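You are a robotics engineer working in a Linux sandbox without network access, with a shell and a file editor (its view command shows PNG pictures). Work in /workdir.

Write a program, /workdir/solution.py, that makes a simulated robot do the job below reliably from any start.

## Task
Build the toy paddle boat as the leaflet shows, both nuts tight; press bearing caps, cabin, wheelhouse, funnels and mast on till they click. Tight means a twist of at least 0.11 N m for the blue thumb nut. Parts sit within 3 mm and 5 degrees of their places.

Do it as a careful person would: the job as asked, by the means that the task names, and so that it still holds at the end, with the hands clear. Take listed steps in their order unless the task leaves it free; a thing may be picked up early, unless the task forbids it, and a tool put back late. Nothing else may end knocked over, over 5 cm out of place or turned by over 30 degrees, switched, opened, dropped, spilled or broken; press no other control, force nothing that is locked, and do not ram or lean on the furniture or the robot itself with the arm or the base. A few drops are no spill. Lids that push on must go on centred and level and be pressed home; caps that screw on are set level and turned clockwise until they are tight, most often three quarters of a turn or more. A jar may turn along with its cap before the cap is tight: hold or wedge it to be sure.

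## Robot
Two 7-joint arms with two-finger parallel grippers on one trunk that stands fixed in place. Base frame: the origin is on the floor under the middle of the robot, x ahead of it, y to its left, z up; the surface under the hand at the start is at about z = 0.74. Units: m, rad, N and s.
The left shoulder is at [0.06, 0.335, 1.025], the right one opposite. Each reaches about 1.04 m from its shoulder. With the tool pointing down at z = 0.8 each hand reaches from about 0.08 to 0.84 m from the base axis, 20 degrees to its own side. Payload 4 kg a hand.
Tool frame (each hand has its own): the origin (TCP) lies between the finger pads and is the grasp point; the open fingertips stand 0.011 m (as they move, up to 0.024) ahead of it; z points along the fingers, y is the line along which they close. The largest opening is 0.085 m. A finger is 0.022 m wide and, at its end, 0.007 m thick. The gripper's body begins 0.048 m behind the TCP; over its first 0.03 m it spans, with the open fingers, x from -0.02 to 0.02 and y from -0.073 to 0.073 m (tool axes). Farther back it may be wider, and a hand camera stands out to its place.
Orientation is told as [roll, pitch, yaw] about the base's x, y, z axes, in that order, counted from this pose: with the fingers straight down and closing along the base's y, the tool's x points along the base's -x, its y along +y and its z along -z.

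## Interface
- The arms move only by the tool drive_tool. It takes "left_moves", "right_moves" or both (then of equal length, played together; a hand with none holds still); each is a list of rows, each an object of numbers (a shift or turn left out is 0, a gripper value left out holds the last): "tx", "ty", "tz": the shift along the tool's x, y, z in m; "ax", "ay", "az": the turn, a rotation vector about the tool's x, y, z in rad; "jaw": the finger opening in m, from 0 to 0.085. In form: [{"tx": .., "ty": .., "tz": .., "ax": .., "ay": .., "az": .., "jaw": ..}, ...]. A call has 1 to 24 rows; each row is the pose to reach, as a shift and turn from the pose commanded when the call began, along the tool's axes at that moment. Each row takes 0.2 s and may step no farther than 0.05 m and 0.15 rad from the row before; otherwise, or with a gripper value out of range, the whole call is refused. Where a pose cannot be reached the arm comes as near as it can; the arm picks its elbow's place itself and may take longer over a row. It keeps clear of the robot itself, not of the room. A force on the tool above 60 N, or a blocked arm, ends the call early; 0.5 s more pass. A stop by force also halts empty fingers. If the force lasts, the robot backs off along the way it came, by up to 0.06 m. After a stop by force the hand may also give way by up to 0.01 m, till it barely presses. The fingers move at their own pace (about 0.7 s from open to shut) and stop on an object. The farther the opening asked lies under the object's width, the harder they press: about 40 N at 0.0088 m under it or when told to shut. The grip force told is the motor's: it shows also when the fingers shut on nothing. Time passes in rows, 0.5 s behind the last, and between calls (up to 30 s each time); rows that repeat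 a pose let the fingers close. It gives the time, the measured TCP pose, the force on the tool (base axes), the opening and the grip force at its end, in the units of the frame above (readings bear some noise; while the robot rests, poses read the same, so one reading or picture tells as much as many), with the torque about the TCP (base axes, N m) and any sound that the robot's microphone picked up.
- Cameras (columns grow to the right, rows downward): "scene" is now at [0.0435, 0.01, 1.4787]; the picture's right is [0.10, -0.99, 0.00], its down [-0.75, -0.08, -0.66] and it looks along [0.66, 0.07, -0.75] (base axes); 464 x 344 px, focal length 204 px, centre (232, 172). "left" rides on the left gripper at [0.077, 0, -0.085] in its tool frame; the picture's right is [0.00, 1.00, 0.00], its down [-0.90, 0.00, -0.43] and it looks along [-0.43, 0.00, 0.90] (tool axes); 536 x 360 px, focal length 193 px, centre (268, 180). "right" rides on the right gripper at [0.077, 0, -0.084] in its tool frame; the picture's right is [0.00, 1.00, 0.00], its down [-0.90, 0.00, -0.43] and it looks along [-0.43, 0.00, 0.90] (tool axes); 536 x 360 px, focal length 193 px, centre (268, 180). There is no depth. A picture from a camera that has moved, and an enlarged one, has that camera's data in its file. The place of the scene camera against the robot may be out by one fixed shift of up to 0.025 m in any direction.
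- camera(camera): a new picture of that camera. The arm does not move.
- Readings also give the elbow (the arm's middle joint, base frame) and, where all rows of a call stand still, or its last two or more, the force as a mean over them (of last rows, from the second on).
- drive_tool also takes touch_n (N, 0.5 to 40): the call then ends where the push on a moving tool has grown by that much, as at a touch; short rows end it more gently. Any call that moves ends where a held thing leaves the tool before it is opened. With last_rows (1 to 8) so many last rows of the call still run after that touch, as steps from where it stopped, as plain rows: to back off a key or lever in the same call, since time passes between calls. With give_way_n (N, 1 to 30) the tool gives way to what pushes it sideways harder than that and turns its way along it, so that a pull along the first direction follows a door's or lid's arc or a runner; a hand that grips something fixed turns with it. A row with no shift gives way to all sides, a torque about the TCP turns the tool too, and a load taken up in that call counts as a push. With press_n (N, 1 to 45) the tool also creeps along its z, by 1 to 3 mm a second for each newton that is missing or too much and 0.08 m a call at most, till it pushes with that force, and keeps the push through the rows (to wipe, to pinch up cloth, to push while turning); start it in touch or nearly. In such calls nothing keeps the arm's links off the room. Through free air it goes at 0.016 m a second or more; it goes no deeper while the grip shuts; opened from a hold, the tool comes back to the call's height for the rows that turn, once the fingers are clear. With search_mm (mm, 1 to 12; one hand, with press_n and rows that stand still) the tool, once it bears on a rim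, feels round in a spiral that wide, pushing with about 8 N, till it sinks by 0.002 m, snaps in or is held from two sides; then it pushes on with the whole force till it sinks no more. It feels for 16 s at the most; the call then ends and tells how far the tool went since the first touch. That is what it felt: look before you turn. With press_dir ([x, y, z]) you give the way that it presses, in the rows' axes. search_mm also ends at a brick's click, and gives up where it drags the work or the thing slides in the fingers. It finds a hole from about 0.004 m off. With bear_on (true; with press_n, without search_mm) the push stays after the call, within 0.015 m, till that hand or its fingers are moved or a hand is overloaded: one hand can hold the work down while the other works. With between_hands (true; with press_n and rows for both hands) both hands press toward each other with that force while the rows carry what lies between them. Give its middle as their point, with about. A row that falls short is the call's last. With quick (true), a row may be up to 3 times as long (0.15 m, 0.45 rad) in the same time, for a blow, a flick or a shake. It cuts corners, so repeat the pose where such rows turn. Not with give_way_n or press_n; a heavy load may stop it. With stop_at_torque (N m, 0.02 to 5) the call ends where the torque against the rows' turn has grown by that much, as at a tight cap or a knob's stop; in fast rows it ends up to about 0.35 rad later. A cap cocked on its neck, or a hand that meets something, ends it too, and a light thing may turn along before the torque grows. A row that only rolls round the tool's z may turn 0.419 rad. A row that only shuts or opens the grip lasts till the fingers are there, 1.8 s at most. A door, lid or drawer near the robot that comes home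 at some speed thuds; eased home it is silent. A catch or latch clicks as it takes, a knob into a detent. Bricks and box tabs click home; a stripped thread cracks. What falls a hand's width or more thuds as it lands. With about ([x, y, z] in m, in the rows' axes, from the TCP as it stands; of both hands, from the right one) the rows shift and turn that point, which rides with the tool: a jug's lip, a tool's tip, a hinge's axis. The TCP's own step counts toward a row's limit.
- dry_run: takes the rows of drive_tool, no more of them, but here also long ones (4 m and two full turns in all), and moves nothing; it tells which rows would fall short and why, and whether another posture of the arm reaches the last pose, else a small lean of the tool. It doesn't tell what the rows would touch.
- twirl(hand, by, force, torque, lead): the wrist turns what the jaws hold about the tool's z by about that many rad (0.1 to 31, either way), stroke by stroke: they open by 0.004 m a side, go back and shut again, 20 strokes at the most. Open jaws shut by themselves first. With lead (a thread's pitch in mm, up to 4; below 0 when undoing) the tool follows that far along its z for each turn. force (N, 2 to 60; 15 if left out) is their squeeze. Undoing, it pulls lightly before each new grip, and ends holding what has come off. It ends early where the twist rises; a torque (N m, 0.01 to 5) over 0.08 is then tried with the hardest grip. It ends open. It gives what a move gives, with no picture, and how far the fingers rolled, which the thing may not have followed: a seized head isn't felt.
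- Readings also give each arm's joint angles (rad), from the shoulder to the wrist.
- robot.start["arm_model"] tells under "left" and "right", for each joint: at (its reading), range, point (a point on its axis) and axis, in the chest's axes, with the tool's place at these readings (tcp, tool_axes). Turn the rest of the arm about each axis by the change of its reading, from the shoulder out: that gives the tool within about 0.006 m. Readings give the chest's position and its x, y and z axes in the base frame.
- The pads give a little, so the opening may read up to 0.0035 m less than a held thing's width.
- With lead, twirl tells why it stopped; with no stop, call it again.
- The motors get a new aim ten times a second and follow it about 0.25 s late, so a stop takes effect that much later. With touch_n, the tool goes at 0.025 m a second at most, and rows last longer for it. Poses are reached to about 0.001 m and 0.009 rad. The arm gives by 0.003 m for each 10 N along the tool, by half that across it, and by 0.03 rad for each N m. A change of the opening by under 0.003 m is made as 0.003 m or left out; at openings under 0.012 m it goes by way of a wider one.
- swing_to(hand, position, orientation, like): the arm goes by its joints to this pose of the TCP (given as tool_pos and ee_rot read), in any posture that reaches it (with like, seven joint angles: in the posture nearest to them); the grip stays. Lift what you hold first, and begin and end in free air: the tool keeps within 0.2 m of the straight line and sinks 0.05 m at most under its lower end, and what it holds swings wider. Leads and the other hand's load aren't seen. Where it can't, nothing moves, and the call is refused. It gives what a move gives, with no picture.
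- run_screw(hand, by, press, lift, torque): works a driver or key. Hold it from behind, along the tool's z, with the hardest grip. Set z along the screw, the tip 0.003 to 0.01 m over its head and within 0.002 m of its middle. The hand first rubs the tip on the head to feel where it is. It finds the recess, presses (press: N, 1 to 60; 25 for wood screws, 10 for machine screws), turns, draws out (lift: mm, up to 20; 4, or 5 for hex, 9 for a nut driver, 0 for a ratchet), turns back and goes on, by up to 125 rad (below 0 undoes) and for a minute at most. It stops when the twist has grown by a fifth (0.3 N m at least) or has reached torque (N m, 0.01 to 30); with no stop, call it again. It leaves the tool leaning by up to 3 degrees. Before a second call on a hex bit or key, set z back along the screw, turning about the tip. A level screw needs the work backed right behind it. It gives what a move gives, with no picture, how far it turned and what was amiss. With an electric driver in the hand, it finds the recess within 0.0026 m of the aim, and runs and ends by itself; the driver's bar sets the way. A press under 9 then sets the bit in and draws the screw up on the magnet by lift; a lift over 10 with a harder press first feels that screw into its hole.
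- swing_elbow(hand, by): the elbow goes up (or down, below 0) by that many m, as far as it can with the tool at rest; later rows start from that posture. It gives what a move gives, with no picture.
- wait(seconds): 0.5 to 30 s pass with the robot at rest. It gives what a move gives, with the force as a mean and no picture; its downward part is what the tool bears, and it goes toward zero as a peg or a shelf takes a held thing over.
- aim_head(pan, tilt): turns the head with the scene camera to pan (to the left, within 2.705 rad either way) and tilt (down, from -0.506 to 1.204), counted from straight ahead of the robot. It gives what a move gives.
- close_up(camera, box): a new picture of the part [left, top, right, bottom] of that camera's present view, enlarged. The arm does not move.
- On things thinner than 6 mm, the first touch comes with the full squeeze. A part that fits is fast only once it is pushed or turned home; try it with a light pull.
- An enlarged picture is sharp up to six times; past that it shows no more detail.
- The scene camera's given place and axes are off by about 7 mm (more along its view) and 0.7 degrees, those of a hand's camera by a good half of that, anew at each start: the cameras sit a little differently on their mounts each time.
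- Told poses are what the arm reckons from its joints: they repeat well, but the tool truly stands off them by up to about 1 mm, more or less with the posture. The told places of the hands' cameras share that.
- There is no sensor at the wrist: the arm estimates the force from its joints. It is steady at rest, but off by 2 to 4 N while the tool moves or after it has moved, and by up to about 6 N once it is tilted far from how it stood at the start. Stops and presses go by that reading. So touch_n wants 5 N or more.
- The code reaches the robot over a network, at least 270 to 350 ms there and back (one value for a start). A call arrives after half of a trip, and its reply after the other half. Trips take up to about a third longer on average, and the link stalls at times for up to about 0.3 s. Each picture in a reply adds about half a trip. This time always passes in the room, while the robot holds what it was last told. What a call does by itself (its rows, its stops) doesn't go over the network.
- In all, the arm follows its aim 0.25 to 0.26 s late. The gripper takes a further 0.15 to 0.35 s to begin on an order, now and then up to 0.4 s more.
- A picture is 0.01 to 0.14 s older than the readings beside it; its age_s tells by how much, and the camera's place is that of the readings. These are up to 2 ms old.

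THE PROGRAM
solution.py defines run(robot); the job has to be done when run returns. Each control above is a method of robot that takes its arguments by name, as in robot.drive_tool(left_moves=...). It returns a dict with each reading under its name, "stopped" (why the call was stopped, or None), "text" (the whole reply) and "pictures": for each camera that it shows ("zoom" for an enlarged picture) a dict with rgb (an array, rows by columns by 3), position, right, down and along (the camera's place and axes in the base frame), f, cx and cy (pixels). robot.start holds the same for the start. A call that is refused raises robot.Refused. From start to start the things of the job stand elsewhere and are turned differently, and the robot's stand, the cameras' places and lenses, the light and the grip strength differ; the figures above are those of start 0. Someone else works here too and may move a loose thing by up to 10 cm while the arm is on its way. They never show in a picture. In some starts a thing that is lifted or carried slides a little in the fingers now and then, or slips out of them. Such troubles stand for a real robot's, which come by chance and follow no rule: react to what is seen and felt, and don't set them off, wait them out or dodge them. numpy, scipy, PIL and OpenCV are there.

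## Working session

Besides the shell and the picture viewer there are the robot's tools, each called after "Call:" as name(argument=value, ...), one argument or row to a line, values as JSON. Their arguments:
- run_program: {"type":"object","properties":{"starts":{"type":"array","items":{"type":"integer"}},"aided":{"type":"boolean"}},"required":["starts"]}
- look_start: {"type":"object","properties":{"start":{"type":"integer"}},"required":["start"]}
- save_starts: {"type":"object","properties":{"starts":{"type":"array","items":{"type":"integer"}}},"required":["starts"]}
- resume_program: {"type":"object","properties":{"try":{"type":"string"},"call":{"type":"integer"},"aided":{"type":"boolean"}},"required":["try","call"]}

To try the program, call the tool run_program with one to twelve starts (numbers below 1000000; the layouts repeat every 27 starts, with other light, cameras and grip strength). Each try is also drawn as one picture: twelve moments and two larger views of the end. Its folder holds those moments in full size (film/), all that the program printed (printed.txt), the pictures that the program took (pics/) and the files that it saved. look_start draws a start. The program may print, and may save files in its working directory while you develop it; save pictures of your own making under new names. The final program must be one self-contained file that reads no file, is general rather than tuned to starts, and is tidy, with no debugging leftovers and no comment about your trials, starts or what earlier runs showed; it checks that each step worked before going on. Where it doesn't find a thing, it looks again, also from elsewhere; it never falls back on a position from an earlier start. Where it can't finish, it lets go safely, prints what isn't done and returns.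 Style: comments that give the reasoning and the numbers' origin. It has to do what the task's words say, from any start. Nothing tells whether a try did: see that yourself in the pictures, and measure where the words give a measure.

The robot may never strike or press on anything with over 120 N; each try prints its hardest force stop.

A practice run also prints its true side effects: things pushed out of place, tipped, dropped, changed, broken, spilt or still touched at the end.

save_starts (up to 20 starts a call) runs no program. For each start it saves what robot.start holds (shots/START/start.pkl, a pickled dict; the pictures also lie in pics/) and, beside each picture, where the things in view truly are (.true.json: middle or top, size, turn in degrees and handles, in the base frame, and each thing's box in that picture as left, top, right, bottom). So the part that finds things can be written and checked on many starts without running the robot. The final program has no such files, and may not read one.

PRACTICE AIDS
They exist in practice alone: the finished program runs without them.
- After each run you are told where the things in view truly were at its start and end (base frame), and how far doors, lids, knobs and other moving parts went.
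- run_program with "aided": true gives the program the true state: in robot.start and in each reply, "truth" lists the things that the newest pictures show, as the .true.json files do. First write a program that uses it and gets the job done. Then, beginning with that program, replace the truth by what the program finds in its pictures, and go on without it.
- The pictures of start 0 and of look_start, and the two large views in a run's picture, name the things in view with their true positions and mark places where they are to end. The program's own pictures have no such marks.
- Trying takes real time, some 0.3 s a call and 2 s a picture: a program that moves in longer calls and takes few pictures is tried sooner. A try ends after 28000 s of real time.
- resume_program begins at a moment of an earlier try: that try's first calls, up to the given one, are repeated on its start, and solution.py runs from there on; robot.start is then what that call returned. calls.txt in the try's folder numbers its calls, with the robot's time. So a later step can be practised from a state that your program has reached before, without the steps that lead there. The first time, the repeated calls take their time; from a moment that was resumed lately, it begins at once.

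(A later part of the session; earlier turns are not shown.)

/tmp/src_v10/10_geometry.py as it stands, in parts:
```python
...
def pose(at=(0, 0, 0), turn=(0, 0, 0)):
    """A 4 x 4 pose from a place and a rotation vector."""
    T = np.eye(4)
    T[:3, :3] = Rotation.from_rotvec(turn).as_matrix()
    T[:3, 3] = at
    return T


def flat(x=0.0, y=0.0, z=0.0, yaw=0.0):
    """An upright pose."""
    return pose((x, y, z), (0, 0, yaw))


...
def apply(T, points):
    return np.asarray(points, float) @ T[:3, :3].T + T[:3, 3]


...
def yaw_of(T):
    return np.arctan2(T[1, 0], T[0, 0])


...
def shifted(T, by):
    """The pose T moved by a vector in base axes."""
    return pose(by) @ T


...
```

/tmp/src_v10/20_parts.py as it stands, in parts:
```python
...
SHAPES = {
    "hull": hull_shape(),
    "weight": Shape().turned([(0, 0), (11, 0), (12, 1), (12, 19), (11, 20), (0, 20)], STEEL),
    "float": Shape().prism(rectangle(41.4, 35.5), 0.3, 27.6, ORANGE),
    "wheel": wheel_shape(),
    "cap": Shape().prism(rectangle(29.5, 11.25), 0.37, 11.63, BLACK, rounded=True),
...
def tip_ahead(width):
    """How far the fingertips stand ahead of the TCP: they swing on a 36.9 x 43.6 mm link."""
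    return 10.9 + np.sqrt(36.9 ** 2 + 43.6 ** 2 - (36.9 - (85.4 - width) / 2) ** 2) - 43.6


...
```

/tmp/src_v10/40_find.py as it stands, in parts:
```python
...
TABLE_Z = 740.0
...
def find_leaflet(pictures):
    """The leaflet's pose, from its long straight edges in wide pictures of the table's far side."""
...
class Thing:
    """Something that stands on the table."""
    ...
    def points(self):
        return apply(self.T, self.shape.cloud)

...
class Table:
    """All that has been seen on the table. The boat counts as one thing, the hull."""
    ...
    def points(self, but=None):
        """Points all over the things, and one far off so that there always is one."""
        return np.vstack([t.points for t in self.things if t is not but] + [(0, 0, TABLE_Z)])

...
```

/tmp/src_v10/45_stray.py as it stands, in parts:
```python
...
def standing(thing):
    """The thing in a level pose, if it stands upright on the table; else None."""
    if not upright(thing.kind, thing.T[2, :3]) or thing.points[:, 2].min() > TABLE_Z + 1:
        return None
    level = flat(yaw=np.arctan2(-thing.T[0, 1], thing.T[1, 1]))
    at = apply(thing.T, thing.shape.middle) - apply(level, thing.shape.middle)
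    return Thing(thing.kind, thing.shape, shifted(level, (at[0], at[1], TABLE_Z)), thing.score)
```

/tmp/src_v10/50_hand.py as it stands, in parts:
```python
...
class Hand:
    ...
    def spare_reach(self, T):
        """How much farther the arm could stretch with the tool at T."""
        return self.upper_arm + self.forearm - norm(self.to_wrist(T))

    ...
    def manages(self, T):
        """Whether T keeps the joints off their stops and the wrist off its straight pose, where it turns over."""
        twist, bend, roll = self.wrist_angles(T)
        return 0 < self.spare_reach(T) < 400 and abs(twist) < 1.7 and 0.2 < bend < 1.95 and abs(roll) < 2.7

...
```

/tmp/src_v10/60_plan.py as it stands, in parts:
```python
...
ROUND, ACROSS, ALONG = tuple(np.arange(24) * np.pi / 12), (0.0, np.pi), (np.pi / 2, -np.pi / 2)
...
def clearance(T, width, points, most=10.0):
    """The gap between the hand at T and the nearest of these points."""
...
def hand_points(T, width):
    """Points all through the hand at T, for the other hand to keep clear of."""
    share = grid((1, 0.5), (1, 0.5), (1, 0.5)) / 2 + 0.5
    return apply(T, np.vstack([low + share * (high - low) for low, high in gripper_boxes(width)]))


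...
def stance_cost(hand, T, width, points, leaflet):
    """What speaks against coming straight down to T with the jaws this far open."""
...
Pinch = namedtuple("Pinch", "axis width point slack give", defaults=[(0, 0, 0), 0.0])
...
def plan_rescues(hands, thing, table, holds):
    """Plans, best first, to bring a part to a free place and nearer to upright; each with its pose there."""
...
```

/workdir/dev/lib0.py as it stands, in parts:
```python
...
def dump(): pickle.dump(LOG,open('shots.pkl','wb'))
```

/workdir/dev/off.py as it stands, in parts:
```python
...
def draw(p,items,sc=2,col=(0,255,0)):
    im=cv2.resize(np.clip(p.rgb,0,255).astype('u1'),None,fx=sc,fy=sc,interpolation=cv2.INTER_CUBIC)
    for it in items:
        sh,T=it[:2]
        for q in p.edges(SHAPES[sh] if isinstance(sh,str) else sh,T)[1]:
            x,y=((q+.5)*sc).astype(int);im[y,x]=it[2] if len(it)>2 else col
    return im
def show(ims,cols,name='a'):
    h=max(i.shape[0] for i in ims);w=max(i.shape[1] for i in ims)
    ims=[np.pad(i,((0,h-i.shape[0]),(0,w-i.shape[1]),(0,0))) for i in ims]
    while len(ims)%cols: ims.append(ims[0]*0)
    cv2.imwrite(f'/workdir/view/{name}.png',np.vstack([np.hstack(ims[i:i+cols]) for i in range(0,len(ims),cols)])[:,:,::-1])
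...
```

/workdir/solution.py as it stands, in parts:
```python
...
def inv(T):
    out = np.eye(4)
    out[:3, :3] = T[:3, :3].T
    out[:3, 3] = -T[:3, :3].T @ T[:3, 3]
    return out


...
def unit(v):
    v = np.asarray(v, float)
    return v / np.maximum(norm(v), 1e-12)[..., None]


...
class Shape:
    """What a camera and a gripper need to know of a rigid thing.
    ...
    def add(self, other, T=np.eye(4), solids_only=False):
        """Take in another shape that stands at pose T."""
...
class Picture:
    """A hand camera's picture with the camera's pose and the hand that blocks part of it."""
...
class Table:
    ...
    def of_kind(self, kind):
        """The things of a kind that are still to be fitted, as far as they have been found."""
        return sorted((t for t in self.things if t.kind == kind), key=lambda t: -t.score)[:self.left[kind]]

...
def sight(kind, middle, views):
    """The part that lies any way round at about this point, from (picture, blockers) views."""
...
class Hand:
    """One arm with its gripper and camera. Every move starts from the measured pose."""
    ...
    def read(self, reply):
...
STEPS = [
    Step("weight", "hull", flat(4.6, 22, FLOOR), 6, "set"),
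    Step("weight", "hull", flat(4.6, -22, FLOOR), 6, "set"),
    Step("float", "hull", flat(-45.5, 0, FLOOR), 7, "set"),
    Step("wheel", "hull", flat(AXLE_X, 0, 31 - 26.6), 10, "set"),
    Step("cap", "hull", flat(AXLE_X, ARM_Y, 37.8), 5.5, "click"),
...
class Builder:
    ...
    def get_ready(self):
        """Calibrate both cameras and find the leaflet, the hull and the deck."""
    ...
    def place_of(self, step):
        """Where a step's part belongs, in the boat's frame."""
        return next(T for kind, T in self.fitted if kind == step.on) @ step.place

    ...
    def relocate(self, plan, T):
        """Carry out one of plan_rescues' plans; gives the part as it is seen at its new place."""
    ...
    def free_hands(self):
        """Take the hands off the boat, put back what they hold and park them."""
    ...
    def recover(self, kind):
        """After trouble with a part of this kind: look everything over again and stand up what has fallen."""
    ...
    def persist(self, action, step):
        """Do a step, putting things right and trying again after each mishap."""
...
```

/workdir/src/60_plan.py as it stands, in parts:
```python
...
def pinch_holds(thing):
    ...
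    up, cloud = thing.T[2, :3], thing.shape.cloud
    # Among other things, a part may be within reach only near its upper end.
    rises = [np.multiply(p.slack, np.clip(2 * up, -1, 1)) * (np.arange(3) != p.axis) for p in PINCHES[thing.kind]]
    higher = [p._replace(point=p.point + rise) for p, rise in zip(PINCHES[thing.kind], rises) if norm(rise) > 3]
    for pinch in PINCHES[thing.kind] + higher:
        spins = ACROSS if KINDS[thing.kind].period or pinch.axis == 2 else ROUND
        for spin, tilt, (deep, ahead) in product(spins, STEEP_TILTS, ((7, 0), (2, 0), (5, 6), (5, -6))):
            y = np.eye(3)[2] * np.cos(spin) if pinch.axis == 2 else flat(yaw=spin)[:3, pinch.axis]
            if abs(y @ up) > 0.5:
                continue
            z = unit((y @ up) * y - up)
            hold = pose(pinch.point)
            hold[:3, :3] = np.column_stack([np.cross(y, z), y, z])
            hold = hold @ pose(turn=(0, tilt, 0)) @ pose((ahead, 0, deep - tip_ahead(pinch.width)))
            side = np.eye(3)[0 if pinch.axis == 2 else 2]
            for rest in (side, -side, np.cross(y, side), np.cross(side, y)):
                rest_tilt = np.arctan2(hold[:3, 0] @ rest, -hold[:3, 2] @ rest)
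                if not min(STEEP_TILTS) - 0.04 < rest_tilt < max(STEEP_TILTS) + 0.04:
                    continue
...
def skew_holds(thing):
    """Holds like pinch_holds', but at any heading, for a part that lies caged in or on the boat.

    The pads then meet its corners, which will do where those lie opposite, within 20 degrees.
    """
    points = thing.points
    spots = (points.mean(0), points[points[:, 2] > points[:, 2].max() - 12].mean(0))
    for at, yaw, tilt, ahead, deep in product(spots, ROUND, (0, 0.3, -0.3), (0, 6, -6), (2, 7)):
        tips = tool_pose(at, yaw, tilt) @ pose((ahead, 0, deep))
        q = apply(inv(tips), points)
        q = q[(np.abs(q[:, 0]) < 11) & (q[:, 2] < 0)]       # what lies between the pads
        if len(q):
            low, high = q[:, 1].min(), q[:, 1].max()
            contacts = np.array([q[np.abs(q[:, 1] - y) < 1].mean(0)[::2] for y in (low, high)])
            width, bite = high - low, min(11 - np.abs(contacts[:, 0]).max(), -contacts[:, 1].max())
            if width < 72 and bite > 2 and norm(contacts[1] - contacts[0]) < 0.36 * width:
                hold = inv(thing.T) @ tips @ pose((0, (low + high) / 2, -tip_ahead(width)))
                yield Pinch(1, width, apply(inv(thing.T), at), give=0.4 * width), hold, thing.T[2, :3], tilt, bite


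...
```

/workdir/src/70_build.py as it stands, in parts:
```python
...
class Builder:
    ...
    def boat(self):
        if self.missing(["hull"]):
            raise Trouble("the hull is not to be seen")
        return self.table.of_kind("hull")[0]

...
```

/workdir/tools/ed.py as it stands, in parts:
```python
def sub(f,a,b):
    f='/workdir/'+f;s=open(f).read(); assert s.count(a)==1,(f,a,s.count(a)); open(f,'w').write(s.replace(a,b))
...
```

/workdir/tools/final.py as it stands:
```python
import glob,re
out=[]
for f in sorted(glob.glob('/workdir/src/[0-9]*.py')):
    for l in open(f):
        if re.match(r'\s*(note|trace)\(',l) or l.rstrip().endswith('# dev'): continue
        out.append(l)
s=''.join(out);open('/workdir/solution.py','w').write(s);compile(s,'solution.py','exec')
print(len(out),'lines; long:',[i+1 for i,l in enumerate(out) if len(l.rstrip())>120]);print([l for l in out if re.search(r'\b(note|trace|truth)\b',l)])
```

```bash
cd /workdir && sed -n '/^def stance_cost/,/^def plan_move/p' solution.py; sed -n '/^class Table/,/def update/p' solution.py | head -70;  sed -n '/^class Leaflet/,/^class /p' solution.py | head -30; grep -n "leaflet" solution.py | head -30; sed -n '/^class Thing/,/^class /p' solution.py | head -40; sed -n '/    def look(self, points/,/^# ---/p' solution.py | head -40; ls shots | tr '\n' ' '
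```

```text
def stance_cost(hand, T, width, points, leaflet):
    """What speaks against coming straight down to T with the jaws this far open."""
    cost = strain(hand, T)
    if np.isfinite(cost):
        points = points[points[:, 2] > hand_points(T, width)[:, 2].min() - 1.0]
        gap = min(clearance(shifted(T, (0, 0, up)), width, points) for up in (0, 20))
        gap = min([gap] + [clearance(shifted(T, (0, 0, up)), width, leaflet, 20) - 8 for up in (0, 70)])
        cost += np.inf if gap < 1.0 else 12 / gap
    return cost


def plan_move(hands, thing, goal, table, grips=None):
class Table:
    """All that has been seen on the table. The boat counts as one thing, the hull."""
    SURE = 0.23     # parts score 0.4 to 0.7, dull steel down to 0.25, the bare table under 0.1

    def __init__(self, leaflet):
        self.leaflet = Thing("leaflet", LEAFLET, leaflet)
        self.things = []
        self.shapes = dict(SHAPES)
        self.left = {kind: KINDS[kind].count for kind in KINDS}

    def of_kind(self, kind):
        """The things of a kind that are still to be fitted, as far as they have been found."""
        return sorted((t for t in self.things if t.kind == kind), key=lambda t: -t.score)[:self.left[kind]]

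    def points(self, but=None):
        """Points all over the things, and one far off so that there always is one."""
        return np.vstack([t.points for t in self.things if t is not but] + [(0, 0, TABLE_Z)])

    def blockers(self, picture, near, things):
        """What may stand between the camera and a place."""
        around = [t.body for t in things if norm(t.at - near) < 120 + norm(t.shape.cloud).max()]
        return [picture.hand, self.leaflet.body] + around

    def mark(self, kind):
        """The paint that gives a kind away, with that patch's height and size."""
        if kind == "hull" and not self.left["deck"]:
            return CREAM, RIM, KINDS[kind].size
        return KINDS[kind].paint, KINDS[kind].height, KINDS[kind].size

    def judge(self, thing, picture, reach, any_heading=False):
        """The thing as this picture shows it near its place, or None if the picture can't tell."""
        if not picture.inside(picture.project(thing.points)).any():
            return None

        def blockers(guess):
            others = [t for t in self.things if t is not thing and not t.overlaps(guess)]
            return self.blockers(picture, guess.at, others)

        seen = copy(thing)
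        seen.T = settle(thing.shape, KINDS[thing.kind].period, thing.T, picture, blockers(thing), reach, any_heading)
        seen.score = likeness(thing.shape, self.mark(thing.kind)[0], seen.T, picture, blockers(seen))
        return None if seen.score is None else seen

    def update(self, picture, kinds=KINDS):
1:"""Builds the toy paddle boat of the leaflet with two arms and their hand cameras.
5:takes the leaflet's steps in order. Each part is measured in the fingers and against the part it
348:# The leaflet is an A3 sheet that leans back by 0.48 rad; its origin is the middle of its foot.
721:def find_leaflet(pictures):
722:    """The leaflet's pose, from its long straight edges in wide pictures of the table's far side."""
761:    def __init__(self, leaflet):
762:        self.leaflet = Thing("leaflet", LEAFLET, leaflet)
778:        return [picture.hand, self.leaflet.body] + around
812:            for blocker in [picture.hand, self.leaflet.body] + known:
818:                if seen and seen.score > self.SURE and not seen.overlaps(self.leaflet):
1241:def stance_cost(hand, T, width, points, leaflet):
1247:        gap = min([gap] + [clearance(shifted(T, (0, 0, up)), width, leaflet, 20) - 8 for up in (0, 70)])
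1256:    leaflet, period = table.leaflet.points, KINDS[thing.kind].period
1264:            take, put = (np.array([stance_cost(hand, T @ hold, grip.width + extra, points, leaflet) for hold in holds])
1360:    shape, leaflet = thing.shape, table.leaflet.points
1369:            cost = stance_cost(hand, thing.T @ hold, pinch.width + room, around, leaflet)
1378:    nearest = cKDTree(np.vstack([others, leaflet])[:, :2]).query
1397:                    total += stance_cost(hand, T @ hold, pinch.width + 20, others, leaflet)
1411:    others = np.vstack([table.points(but=boat)[::7], table.leaflet.points])
1439:# The leaflet's steps: the part, the part it goes on, its place in that one's frame, how far it
1480:        """Calibrate both cameras and find the leaflet, the hull and the deck."""
1495:        self.table = Table(find_leaflet(views))
1519:                views.append((picture, self.hiders(hand, picture) + [self.table.leaflet.body]))
1587:        points, leaflet = self.table.points(), self.table.leaflet.points
1589:            # The detour leads upright past the near side, clear of the leaflet and easy on the wrist.
1600:            if detour or all(hand.manages(P) and clearance(P, 85, leaflet, 20) > 8
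1617:        points, leaflet = self.table.points(), self.table.leaflet.points
1622:            return stance_cost(hand, T, 0, points, leaflet) + 4 * norm(T[:2, 2]) + 200 / gap if gap > 12 else np.inf
1911:                          and clearance(P, 85, self.table.leaflet.points, 20) > 15]
1924:            hiders = self.hiders(hand, picture) + [self.table.leaflet.body]
class Thing:
    """Something that stands on the table."""

    def __init__(self, kind, shape, T, score=1.0):
        self.kind, self.shape, self.T, self.score = kind, shape, T, score

    @property
    def at(self):
        return self.T[:3, 3]

    @property
    def points(self):
        return apply(self.T, self.shape.cloud)

    @property
    def body(self):
        return Shape().add(self.shape, self.T, solids_only=True)

    def overlaps(self, other):
        outlines = (cv2.convexHull(t.points[:, :2].astype(np.float32)) for t in (self, other))
        return cv2.intersectConvexConvex(*outlines)[0] > 25


class Table:
    def look(self, points=None, most=6.0):
        """A picture; with points, the largest close-up that holds them all."""
        if points is None:
            data = self.robot.camera(camera=self.side)["pictures"][self.side]
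        else:
            q = apply(inv(self.T @ self.mount), points)
            pixels = q[:, :2] / np.maximum(q[:, 2:], 1.0) * self.lens["f"] + [self.lens["cx"], self.lens["cy"]]
            low, high = np.clip(pixels.min(0), 0, self.frame), np.clip(pixels.max(0), 0, self.frame)
            size = self.frame * np.clip(((high - low + 8) / self.frame).max(), 1 / most, 0.98)
            corner = np.clip((low + high - size) / 2, 0, self.frame - size)
            box = np.rint(np.r_[corner, corner + size]).astype(int).tolist()
            data = self.robot.close_up(camera=self.side, box=box)["pictures"]["zoom"]
        return Picture(data, self.T @ self.mount, self.T, self.width, self.table_tint)

    def calibrate(self):
        """Find where the camera really sits by looking at the hand's own finger pads.

        The told mount is off by some 4 mm, and by more along its view; the pads, wide open and nearly
        shut, give it to about 0.1 mm at the fingertips, which is where it matters.
        """
        pads = pads_shape(self.width)
        wide = self.look(apply(self.T, pads.edges[:, :3]), most=1.6)
        shifts = grid((16, 1.3), (16, 1.3), (30, 1.3)) @ wide.camera[:3, :3].T
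        coarse = hunt(pads, [self.T], shifts, wide, [], 1.3)
        guess = Guess(coarse, [6, 6, 6, 0.012, 0.012, 0.012])
        step = align([(pads, wide, [])], guess, coarse, capture=1.5)[0]
        self.mount = inv(guess.moved(step)) @ self.T @ self.mount
        pictures = []
        for width, sides in ((85, (-1, 1)), (25, (0,))):
            self.set_jaw(width)
            points = pads_shape(self.width).edges[:, :3]
            for side in sides:
                picture = self.look(apply(self.T, points[points[:, 1] * side >= 0]))
                picture.camera, picture.eye = self.mount, self.mount[:3, 3]     # work in the tool frame
                pictures.append(picture)
        guess = Guess(np.eye(4), [2, 2, 2, 0.012, 0.012, 0.012])
        # The narrow opening may be a step or two of its 0.4 mm reading off what the picture shows.
        fits = [align([(pads_shape(p.width + slack * (p.width < 50)), p, []) for p in pictures], guess, guess.T, 0.8)
                for slack in (0, -0.4, 0.4, -0.8, 0.8)]
        step, _, support = next((fit for fit in fits if fit[2] > 0.85), max(fits, key=lambda fit: fit[2]))
0 1 10 11 12 13 14 15 16 17 18 19 2 3 4 5 6 7 8 9 
```

```bash
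cd /workdir && cat > dev/tcab.py <<'E'
exec(open('/workdir/dev/off.py').read())
def note(*a):pass
class R: pass
r=R();r.start=pickle.load(open('/workdir/shots/0/start.pkl','rb'))
hands=[Hand(r,'left'),Hand(r,'right')]
def load(n,run='044_start2023'):
    f=glob.glob(f'/workdir/runs/{run}/pics/{n:03d}_*.json')[0];j=json.load(open(f));j['rgb']=cv2.imread(f[:-4]+'png')[:,:,::-1].copy()
    C=np.eye(4);C[:3,:3]=np.column_stack([j['right'],j['down'],j['along']]);C[:3,3]=np.array(j['position'])*1e3
    p=Picture(j,C,C@inv(hands[0].mount),85);p.table_tint=np.median(p.rgb.reshape(-1,3),0);return p
if __name__=='__main__':
    ps=[load(n) for n in (487,489,492)]
    def tri(px):
        A=np.zeros((3,3));b=np.zeros(3)
        for p,q in zip(ps,px):
            q=np.array(q)/(380,270)*p.size;d=unit(p.camera[:3,:3]@np.r_[(q-p.centre)/p.f,1]);M=np.eye(3)-np.outer(d,d);A+=M;b+=M@p.eye
        return np.linalg.solve(A,b)
    cab=tri([(275,125),(288,125),(275,130)]);wh=tri([(205,85),(210,88),(205,90)]);print(cab,wh)
    views=[(p,[p.hand]) for p in ps]
    c=sight('cabin',np.r_[cab[:2],765],views);w=sight('wheelhouse',np.r_[wh[:2],757],views)
    print(c.T,c.score,w.T,w.score);pickle.dump((c.T,w.T),open('/tmp/cab.pkl','wb'))
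    show([draw(p,[('cabin',c.T),('wheelhouse',w.T,(255,0,0))],1) for p in ps],3)
E
time python3 dev/tcab.py; sed -n 346,352p solution.py; sed -n '/^def find_leaflet/,/^class /p' solution.py | head -22; ls runs/044_start2023/pics | head -60 | tr '\n' ' '; sed -n '/def get_ready/,/def survey/p' solution.py
```

```text
[905.26 316.84 763.52] [923.02 352.93 760.5 ]
              .prism(rectangle(29.3, 11.1), 7.3, 11.63, BLACK, rounded=True))

# The leaflet is an A3 sheet that leans back by 0.48 rad; its origin is the middle of its foot.
LEAFLET = Shape(6).add(Shape(6).prism(rectangle(300, 420, 150), -1, 0, ANY), pose(turn=(0, 0.48 - np.pi / 2, 0)))


# ---------------------------------------------------------------- the gripper
def find_leaflet(pictures):
    """The leaflet's pose, from its long straight edges in wide pictures of the table's far side."""
    best = (-1.0, None)
    shifts = grid((150, 6), (260, 6))
    for yaw in np.arange(-0.6, 0.61, 0.03):
        T, scores = flat(940, 50, TABLE_Z, yaw), 0
        for picture in pictures:
            points, _, normals = picture.edges(LEAFLET, T)
            scores += picture.edge_score(picture.project(points + shifts[:, None]), normals, 1.5).sum(1)
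        best = max(best, (scores.max(), shifted(T, shifts[scores.argmax()])), key=lambda b: b[0])
    return best[1]


class Thing:
000_left.json 000_left.png 000_right.json 000_right.png 000_scene.json 000_scene.png 004_zoom.json 004_zoom.png 006_zoom.json 006_zoom.png 007_zoom.json 007_zoom.png 010_zoom.json 010_zoom.png 012_left.json 012_left.png 016_zoom.json 016_zoom.png 018_zoom.json 018_zoom.png 019_zoom.json 019_zoom.png 022_zoom.json 022_zoom.png 024_right.json 024_right.png 030_left.json 030_left.png 031_zoom.json 031_zoom.png 032_zoom.json 032_zoom.png 035_left.json 035_left.png 036_zoom.json 036_zoom.png 037_zoom.json 037_zoom.png 041_right.json 041_right.png 042_zoom.json 042_zoom.png 043_zoom.json 043_zoom.png 045_zoom.json 045_zoom.png 046_zoom.json 046_zoom.png 050_zoom.json 050_zoom.png 059_zoom.json 059_zoom.png 063_zoom.json 063_zoom.png 064_zoom.json 064_zoom.png 069_zoom.json 069_zoom.png 073_zoom.json 073_zoom.png     def get_ready(self):
        """Calibrate both cameras and find the leaflet, the hull and the deck."""
        views = []
        for hand in self.hands:
            told, fits = hand.mount, []
            for y in (260, 340, 180):       # each gives the fingers another background
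                hand.mount = told
                hand.move(tool_pose((700, y * hand.sign, 1030), 0, 0.55), jaw=85)
                fits.append((hand.calibrate(), hand.mount))
                if fits[-1][0] > 0.8:       # a true fit finds some 0.9 of the pads' edges, a false one under 0.7
                    break
            support, hand.mount = max(fits, key=lambda fit: fit[0])
            if support < 0.6:
                raise Trouble(f"the {hand.side} camera doesn't show its fingers")
            hand.set_jaw(85)
            views.append(hand.look())
        self.table = Table(find_leaflet(views))
        for hand, view in zip(self.hands, views):
            self.table.update(view, ("hull", "deck"))
            hand.table_tint = view.table_tint
            self.park(hand)
        self.survey()

    def missing(self, kinds):
        return [kind for kind in kinds if len(self.table.of_kind(kind)) < self.table.left[kind]]

    def survey(self, kinds=KINDS):Traceback (most recent call last):
  File "/workdir/dev/tcab.py", line 19, in <module>
    c=sight('cabin',np.r_[cab[:2],765],views);w=sight('wheelhouse',np.r_[wh[:2],757],views)
  File "/workdir/src/45_stray.py", line 115, in sight
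    best = max(map(polish, poses[:10] + second[:8]), key=lambda b: b[0])
  File "/workdir/src/45_stray.py", line 107, in polish
    scores = [likeness(SHAPES[kind], None, T, *view, share=0.25) for view in views]
              ~~~~~~~~^^^^^^^^^^^^^^^^^^^^^^^^^^^^^^^^^^^^^^^^^^
  File "/workdir/src/40_find.py", line 116, in likeness
    wanted, seen, facing = skin[shown, 6], picture.paints[v, u], facing[shown]
                                           ^^^^^^^^^^^^^^
    val = self.func(instance)
  File "/workdir/src/30_vision.py", line 19, in paints
    return paint_map(self)
  File "/workdir/src/40_find.py", line 45, in paint_map
    near = norm(tint[v, u] - table) < radius
                ~~~~~~~~~~~^~~~~~~
ValueError: operands could not be broadcast together with shapes (7704,2) (3,) 

real	0m57.076s
user	0m56.817s
sys	0m0.240s
```

View /workdir/view/a.png

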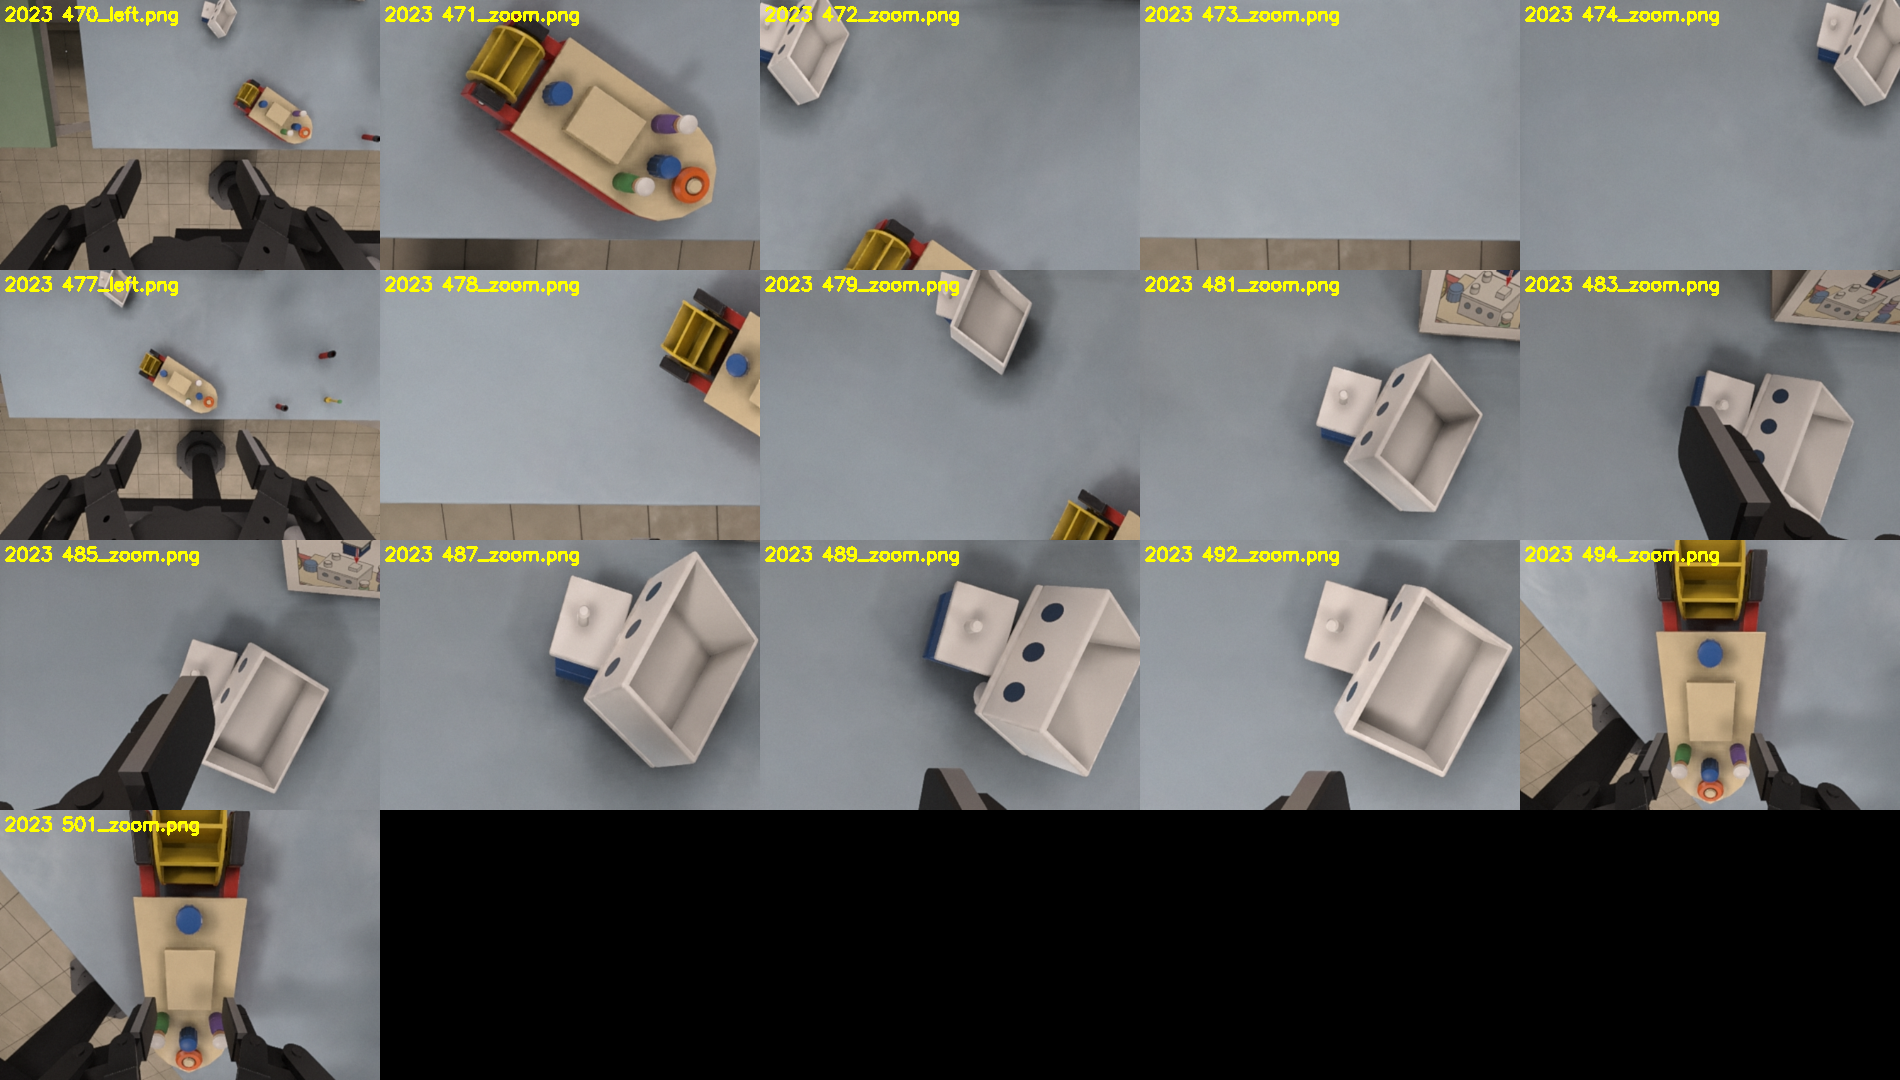

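```bash
cd /workdir && sed -i 's/;p.table_tint=np.median(p.rgb.reshape(-1,3),0)//' dev/tcab.py && time python3 dev/tcab.py && cat > dev/tcab2.py <<'E'
__name__='x'
exec(open('/workdir/dev/tcab.py').read())
C,W=pickle.load(open('/tmp/cab.pkl','rb'))
Lf=find_leaflet([load(12),load(24)]);print('leaflet',Lf[:3,3],yaw_of(Lf))
tb=Table(Lf);hull=Thing('hull',SHAPES['hull'],flat(640,110,740,np.radians(-121))@flat(27.5,0))
c=Thing('cabin',SHAPES['cabin'],C);w=Thing('wheelhouse',SHAPES['wheelhouse'],W);w=standing(w) or w
tb.things=[hull,c,w]
for t in (c,w):
    for holds in (pinch_holds,skew_holds):
        t0=time.time();p,T=next(plan_rescues(hands,t,tb,holds),(None,None))
        print(t.kind,holds.__name__,'NONE' if not p else '%s cost %.0f w %.1f open %.1f axis %s'%(p.hand.side[0],p.cost,p.grip.width,p.opening,(t.T@p.take)[:3,2]),'%.0fs'%(time.time()-t0))
        from collections import Counter
        why=Counter();others=tb.points(but=t);around=np.vstack([others,t.points])
        for pinch,hold,rest,rt,bite in holds(t):
            T=t.T@hold;h=hands[0]
            if min(h.spare_reach(T),h.spare_reach(shifted(T,(0,0,70))))<8:why['reach',pinch.axis]+=1
            elif not h.manages(T):why['wrist',pinch.axis]+=1
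            elif min(clearance(shifted(T,(0,0,up)),pinch.width+6,tb.leaflet.points,20)-8 for up in (0,70))<1:why['leaflet',pinch.axis]+=1
            elif not np.isfinite(stance_cost(h,T,pinch.width+6,around,tb.leaflet.points)):why['things',pinch.axis]+=1
            else: why['ok',pinch.axis]+=1
        print(dict(why))
E
python3 dev/tcab2.py
```

```text
[905.26 316.84 763.52] [923.02 352.93 760.5 ]
[[  0.88  -0.44   0.17 897.89]
 [ -0.46  -0.75   0.48 303.27]
 [ -0.08  -0.5   -0.86 785.02]
 [  0.     0.     0.     1.  ]] 0.54520625 [[ -0.26   0.97  -0.01 922.61]
 [ -0.97  -0.26   0.02 351.44]
 [  0.02   0.02   1.   740.5 ]
 [  0.     0.     0.     1.  ]] 0.36886993
leaflet [970.  92. 740.] -0.0599999999999995
cabin pinch_holds NONE 0s
{('reach', 0): 160}
cabin skew_holds NONE 0s
{('reach', 1): 142}
wheelhouse pinch_holds NONE 0s
{('reach', 0): 84, ('things', 0): 12, ('wrist', 0): 24, ('reach', 1): 120}
wheelhouse skew_holds NONE 0s
{('reach', 1): 322}
real	2m18.851s
user	2m18.615s
sys	0m0.388s
```

View /workdir/view/a.png

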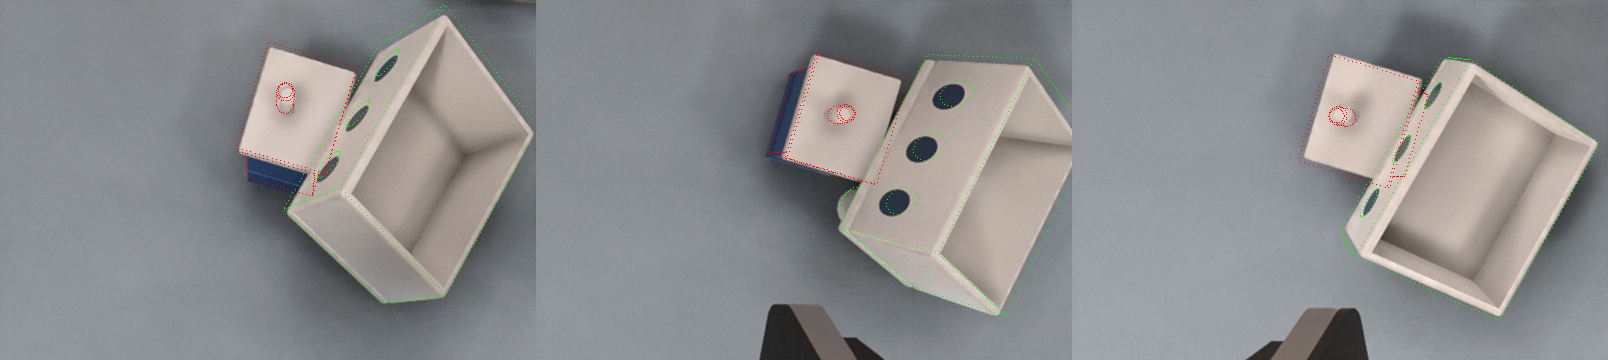

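```bash
cd /workdir && grep -ln "def skew_holds" src/*.py; grep -n "def bring_out" -A24 src/70_build.py; cat > dev/tfar.py <<'E'
__name__='x'
exec(open('/workdir/dev/tcab.py').read())
from scipy.spatial import ConvexHull
rng=np.random.default_rng(int(sys.argv[1]))
Lf=flat(970,92,740,-0.06);hull=Thing('hull',SHAPES['hull'],flat(640,110,740,np.radians(-121))@flat(27.5,0))
def rests(sh):
    H=ConvexHull(sh.cloud);out=[]
    for eq in H.equations:
        n=eq[:3];d=-eq[3]-n@sh.middle;foot=sh.middle+n*d
        if (H.equations[:,:3]@foot+H.equations[:,3]).max()<.05 and all(n@m<.99 for m in out): out.append(n)
    return out
for kind in ('cabin','wheelhouse','cap','nut','funnel'):
    sh=SHAPES[kind];ns=rests(sh);res=[]
    for k in range(10):
        n=ns[rng.integers(len(ns))];R0=np.eye(4);R0[:3,:3]=Rotation.align_vectors([[0,0,-1]],[n])[0].as_matrix();R0=flat(yaw=rng.uniform(0,6.3))@R0
        R0[:3,3]=0;xy=(rng.uniform(820,935),rng.uniform(250,450)) if kind in('cabin','wheelhouse') else (rng.uniform(800,900),rng.uniform(-350,400))
        T=shifted(R0,(*(xy-apply(R0,sh.middle)[:2]),740-apply(R0,sh.cloud)[:,2].min()))
        t=Thing(kind,sh,T);tb=Table(Lf);tb.things=[hull,t];r='-'
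        for holds,c in ((pinch_holds,'p'),(skew_holds,'s')):
            if next(plan_rescues(hands,t,tb,holds),None): r=c;break
        res.append(r)
        if r=='-' and len(sys.argv)>2: print('   ',kind,np.round(xy),t.T[2,:3],t.T[0,:3])
    print(kind,''.join(res),flush=True)
E
nproc; time (for s in 1 2 3; do python3 dev/tfar.py $s v > /tmp/far_$s.txt & done; wait); cat /tmp/far_[123].txt
```

```text
src/60_plan.py
544:    def bring_out(self, thing):
545-        """Stand a part up at a free place, by quarter turns; if it is boxed in, move a neighbour first."""
546-        for _ in range(6):
547-            loose = sorted((t for t in self.table.things if t.kind != "hull" and norm(t.at - thing.at) < 120),
548-                           key=lambda t: (t is not thing, norm(t.at - thing.at)))
549-            on_table = thing.points[:, 2].min() < TABLE_Z + 1
550-            choices = product(loose, [pinch_holds]) if on_table else product([thing], [pinch_holds, skew_holds])
551-            plans = (found for t, holds in choices for found in plan_rescues(self.hands, t, self.table, holds))
552-            plan, T = next(plans, (None, None))
553-            if not plan:
554-                if on_table:        # the boat may be what is in the way
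555-                    self.shift_boat(leave=thing.points[::20])
556-                break
557-            moved = self.relocate(plan, T)
558-            if plan.thing is thing:
559-                thing = moved
560-                if standing(thing):
561-                    return
562-        raise Trouble(f"no hand can get the {thing.kind} out and upright")
563-
564-    # ------------------------------------------------------------ the whole job
565-
566-    def free_hands(self):
567-        """Take the hands off the boat, put back what they hold and park them."""
568-        for hand in self.hands:
2
    cabin [933. 442.] [ 0.    1.   -0.01] [-1.    0.    0.09]
cabin ppppsp-ppp
    wheelhouse [907. 280.] [ 0.   -0.99  0.12] [-1.    0.01  0.08]
wheelhouse ppp-pppspp
cap pppppppppp
nut pppppppppp
funnel pppppppppp
cabin pppppppppp
    wheelhouse [867. 289.] [-0.41  0.   -0.91] [-0.1   0.99  0.05]
wheelhouse pppppp-pps
cap pppppppppp
nut pppppppppp
funnel pppppppppp
    cabin [874. 405.] [ 0.   -0.81 -0.59] [-0.86 -0.3   0.42]
cabin pppsssp-sp
    wheelhouse [920. 305.] [1.   0.   0.08] [-0.02 -0.96  0.26]
wheelhouse pppps-pppp
cap pppppppppp
nut pppppppppp
funnel pppppppppp
real	1m32.389s
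user	3m2.285s
sys	0m0.453s
```

```bash
cd /workdir && python3 - <<'E'
exec(open('tools/ed.py').read())
sub(L,"""            if abs(y @ up) > 0.5:
                continue
""","""            if abs(y @ up) > 0.68:      # the hand leans with the part, by up to 43 degrees
                continue
""")
sub(L,"""but at any heading, for a part that lies caged in or on the boat.""","""but at any heading, for a part that is caged in the boat or lies far out.""")
sub(L,"product(spots, ROUND, (0, 0.3, -0.3), (0, 6, -6), (2, 7))","product(spots, ROUND, (0, 0.3, -0.3, 0.6), (0, 6, -6), (2, 7))")
sub(L,"""                hold = inv(thing.T) @ tips @ pose((0, (low + high) / 2, -tip_ahead(width)))
                yield Pinch(1, width, apply(inv(thing.T), at), give=0.4 * width), hold, thing.T[2, :3], tilt, bite
""","""                T = tips @ pose((0, (low + high) / 2, -tip_ahead(width)))
                if hand_points(T, width)[:, 2].min() > TABLE_Z + 1.2:
                    pinch = Pinch(1, width, apply(inv(thing.T), at), give=0.4 * width)
                    yield pinch, inv(thing.T) @ T, thing.T[2, :3], tilt, bite
""")
sub(B,"""            choices = product(loose, [pinch_holds]) if on_table else product([thing], [pinch_holds, skew_holds])
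""","""            by_boat = on_table and cKDTree(self.boat.points).query(thing.points)[0].min() < 100
            choices = [(t, pinch_holds) for t in (loose if on_table else [thing])]
            if not by_boat:     # there it is surer to slide the boat out of the way
                choices.append((thing, skew_holds))
""")
sub(B,"""                if on_table:        # the boat may be what is in the way
                    self.shift_boat""","""                if by_boat:
                    self.shift_boat""")
E
sed -n '/^class Builder/,/def get_ready/p' src/70_build.py; sed -n '/def survey/,/def locate_boat/p' src/70_build.py; sed -n '/^STEPS/,/^]/p' src/70_build.py; python3 dev/tcab2.py; (for s in 1 2 3; do python3 dev/tfar.py $s v > /tmp/far_$s.txt & done; wait); cat /tmp/far_[123].txt; sed -n 388,400p runs/044_start2023/calls.txt
```

```text
class Builder:
    def __init__(self, robot):
        self.robot = robot
        self.hands = [Hand(robot, "left"), Hand(robot, "right")]
        self.table = None
        self.fitted = [("hull", np.eye(4))]     # kind and place in the boat's frame
        self.thread_left = 0.0                  # how far the latest nut still has to go down

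    def other(self, hand):
        return self.hands[hand.sign > 0]

    # ------------------------------------------------------------ looking round

    def get_ready(self):
    def survey(self, kinds=KINDS):
        """Look the table over, strip by strip, till these kinds have all been found; gives the views."""
        if not self.missing(kinds): return []  # dev
        left, right = self.hands
        views = []
        for hand, y, strips in ((left, 330, (370,)), (left, 120, (130,)), (right, -90, (-280, -60)),
                                (right, -330, (-280, -60)), (left, 400, (130, 480)), (left, 100, (370,))):
            if not self.missing(kinds):
                break
            self.use(hand)
            self.travel(hand, tool_pose((600, y, 1110), 0, 0.28), jaw=85)
            self.table.update(hand.look(), self.missing(("hull", "deck")))
            for strip, x in product(strips, (625, 835)):
                picture = hand.look([(x - 125, strip - 190, TABLE_Z), (x + 125, strip + 190, TABLE_Z)])
                self.table.update(picture)
                views.append((picture, self.hiders(hand, picture) + [self.table.leaflet.body]))
        note("survey", self.missing(KINDS), " ".join("%s:%.2f(%d,%d)" % (t.kind[:6], t.score, *t.at[:2]) for t in self.table.things))
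        return views

    def find(self, kind):
        self.survey(["hull", kind])
        if not self.table.of_kind(kind):
            raise Trouble(f"the {kind} is not to be seen")
        return self.table.of_kind(kind)

    @property
    def boat(self):
        if self.missing(["hull"]):
            raise Trouble("the hull is not to be seen")
        return self.table.of_kind("hull")[0]

    def place_of(self, step):
        """Where a step's part belongs, in the boat's frame."""
        return next(T for kind, T in self.fitted if kind == step.on) @ step.place

    def hiders(self, hand, picture):
        """Both hands and the held part, as things that block a picture."""
        other = self.other(hand)
        more = Shape().add(gripper_shape(other.width), other.T)
        if hand.load:
            more.add(hand.load.shape, hand.T @ hand.load.T, solids_only=True)
        return [picture.hand, more]

    def locate_boat(self, hand):
STEPS = [
    Step("weight", "hull", flat(4.6, 22, FLOOR), 6, "set"),
    Step("weight", "hull", flat(4.6, -22, FLOOR), 6, "set"),
    Step("float", "hull", flat(-45.5, 0, FLOOR), 7, "set"),
    Step("wheel", "hull", flat(AXLE_X, 0, 31 - 26.6), 10, "set"),
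    Step("cap", "hull", flat(AXLE_X, ARM_Y, 37.8), 5.5, "click"),
    Step("cap", "hull", flat(AXLE_X, -ARM_Y, 37.8), 5.5, "click"),
    Step("deck", "hull", flat(0, 0, RIM), 16, "set"),
    Step("nut", "deck", flat(STUDS[0], 0, DECK_TOP), 12.5, "screw"),
    Step("nut", "deck", flat(STUDS[1], 0, DECK_TOP), 12.5, "screw"),
    Step("purple sailor", "deck", flat(15.5, 31, DECK_TOP), 8, "set"),
    Step("green sailor", "deck", flat(15.5, -31, DECK_TOP), 8, "set"),
    Step("ring", "deck", flat(72.7, 0, DECK_TOP), 11, "set"),
    Step("cabin", "deck", flat(BLOCK_X, 0, DECK_TOP), 10, "click"),
    Step("wheelhouse", "cabin", flat(17, 0, CABIN_TOP), 8, "click"),
    Step("funnel", "cabin", flat(-21.2, 14.1, CABIN_TOP), 9, "click"),
    Step("funnel", "cabin", flat(-21.2, -14.1, CABIN_TOP), 9, "click"),
    Step("mast", "wheelhouse", flat(-3, 0, 27), 8, "click"),
]
leaflet [970.  92. 740.] -0.0599999999999995
cabin pinch_holds l cost 99 w 51.9 open 63.9 axis [ 0.5   0.26 -0.83] 1s
{('reach', 0): 160, ('reach', 1): 98, ('things', 1): 6, ('wrist', 1): 79, ('ok', 1): 2}
cabin skew_holds NONE 0s
{('reach', 1): 172, ('things', 1): 6}
wheelhouse pinch_holds NONE 0s
{('reach', 0): 84, ('things', 0): 12, ('wrist', 0): 24, ('reach', 1): 120}
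wheelhouse skew_holds NONE 0s
{('reach', 1): 409, ('things', 1): 19}
cabin ppppspsppp
wheelhouse pppspppspp
cap pppppppppp
nut pppppppppp
funnel pppppppppp
cabin pppppppppp
wheelhouse ppppppspps
cap pppppppppp
nut pppppppppp
funnel pppppppppp
cabin pppssspssp
wheelhouse ppppsspppp
cap pppppppppp
nut pppppppppp
funnel pppppppppp
388 1035.5 s drive_tool
389 1037.9 s drive_tool
390 1039.9 s drive_tool
391 1040.2 s close_up
392 1042.0 s drive_tool
393 1043.4 s drive_tool
394 1045.2 s drive_tool
395 1046.6 s drive_tool
396 1048.0 s drive_tool
397 1050.9 s drive_tool
398 1053.6 s drive_tool
399 1054.0 s camera
400 1054.4 s close_up
```

```bash
cd /workdir && python3 tools/final.py && cp solution.py /tmp/final_v11.py && cat >> solution.py <<'E'


def run(robot):
    b = Builder(robot)
    for step in STEPS[:12]:
        b.fitted.append((step.kind, b.place_of(step)))
    init = Table.__init__
    def patched(self, leaflet):
        init(self, leaflet)
        whole = Shape()
        for k, T in b.fitted:
            whole.add(SHAPES[k], T)
            if k != "hull": self.left[k] -= 1
        self.shapes["hull"] = whole
    Table.__init__ = patched
    reloc = Builder.relocate
    def spy(self, plan, T):
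        print("relocate", plan.thing.kind, np.round(plan.thing.at), np.round(plan.thing.T[2, :3], 2), "w", round(plan.grip.width, 1), "give", round(plan.grip.give, 1), "axis", np.round((plan.thing.T @ plan.take)[:3, 2], 2))
        out = reloc(self, plan, T)
        print("   ->", np.round(out.at), np.round(out.T[2, :3], 2))
        return out
    Builder.relocate = spy
    b.get_ready()
    for attempt in range(3):
        try:
            b.recover("cabin"); break
        except Trouble as t:
            print("trouble", t)
    try:
        w = b.table.of_kind("wheelhouse")[0]
        plan, T = next(plan_rescues(b.hands, w, b.table, skew_holds), (None, None))
        print("skew plan", bool(plan))
        if plan: b.relocate(plan, T)
    except Trouble as t:
        print("skew trouble", t)
    for step in STEPS[12:]:
        b.persist(b.fit, step)
    b.free_hands()
    print("done")
E
```

```text
2054 lines; long: []
[]
```

Call:
resume_program(
  try="044_start2023",
  call=398,
)

```text
start 2023: the program crashed; ended at 1054 s after 0 calls; force stops 0; side effects: none; picture: runs/046_start2023/film.png
truly, at the start (base frame, m): red boat hull middle [0.737, 0.077, 0.767], turned -119.0 degrees; steel ballast weight middle [0.575, 0.202, 0.75], turned -79.0 degrees; steel ballast weight middle [0.609, 0.295, 0.75], turned -105.0 degrees; orange float block middle [0.627, 0.406, 0.754], turned -58.0 degrees; yellow paddle wheel middle [0.711, 0.301, 0.766], turned -81.0 degrees; cream deck middle [0.851, -0.195, 0.747], turned -68.0 degrees; green sailor middle [0.674, -0.204, 0.758], turned -108.0 degrees; purple sailor middle [0.56, -0.141, 0.758], turned -59.0 degrees; orange life ring middle [0.611, -0.109, 0.745], turned -87.0 degrees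; black bearing cap middle [0.566, 0.321, 0.746], turned -67.0 degrees; blue thumb nut middle [0.577, -0.026, 0.749], turned -102.0 degrees; blue thumb nut middle [0.668, -0.1, 0.749], turned -127.0 degrees; white cabin middle [0.816, 0.309, 0.761], turned -74.0 degrees; blue wheelhouse middle [0.897, 0.338, 0.757], turned -133.0 degrees; red funnel middle [0.569, -0.206, 0.759], turned -99.0 degrees; red funnel middle [0.728, -0.331, 0.759], turned -128.0 degrees
truly, at the end (base frame, m): red boat hull middle [0.638, 0.127, 0.767], turned -121.0 degrees; steel ballast weight middle [0.641, 0.089, 0.754], turned -80.0 degrees; steel ballast weight middle [0.603, 0.111, 0.754], turned -150.0 degrees; orange float block middle [0.647, 0.143, 0.758], turned 60.0 degrees; yellow paddle wheel middle [0.696, 0.225, 0.771], turned 59.0 degrees; cream deck middle [0.625, 0.104, 0.785], turned -121.0 degrees; green sailor middle [0.59, 0.106, 0.8], turned -63.0 degrees; purple sailor middle [0.644, 0.075, 0.8], turned -136.0 degrees; orange life ring middle [0.588, 0.042, 0.787], turned -58.0 degrees; black bearing cap middle [0.666, 0.243, 0.784], turned -121.0 degrees; blue thumb nut middle [0.605, 0.072, 0.791], turned -26.0 degrees; blue thumb nut middle [0.67, 0.181, 0.791], turned -60.0 degrees; white cabin middle [0.9, 0.312, 0.767], turned -27.0 degrees; blue wheelhouse middle [0.921, 0.35, 0.757], turned -105.0 degrees; red funnel middle [0.569, -0.206, 0.759], turned -99.0 degrees; red funnel middle [0.728, -0.331, 0.759], turned -128.0 degrees
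Traceback (most recent call last):
  File "solution.py", line 2058, in run
    b = Builder(robot)
  File "solution.py", line 1471, in __init__
    self.hands = [Hand(robot, "left"), Hand(robot, "right")]
                  ~~~~^^^^^^^^^^^^^^^
  File "solution.py", line 992, in __init__
    told = robot.start["pictures"][side]
           ~~~~~~~~~~~~~~~~~~~~~~~^^^^^^
KeyError: 'left'
```

```bash
cd /workdir && cp /tmp/final_v10.py solution.py
```

```text
(no output)
```

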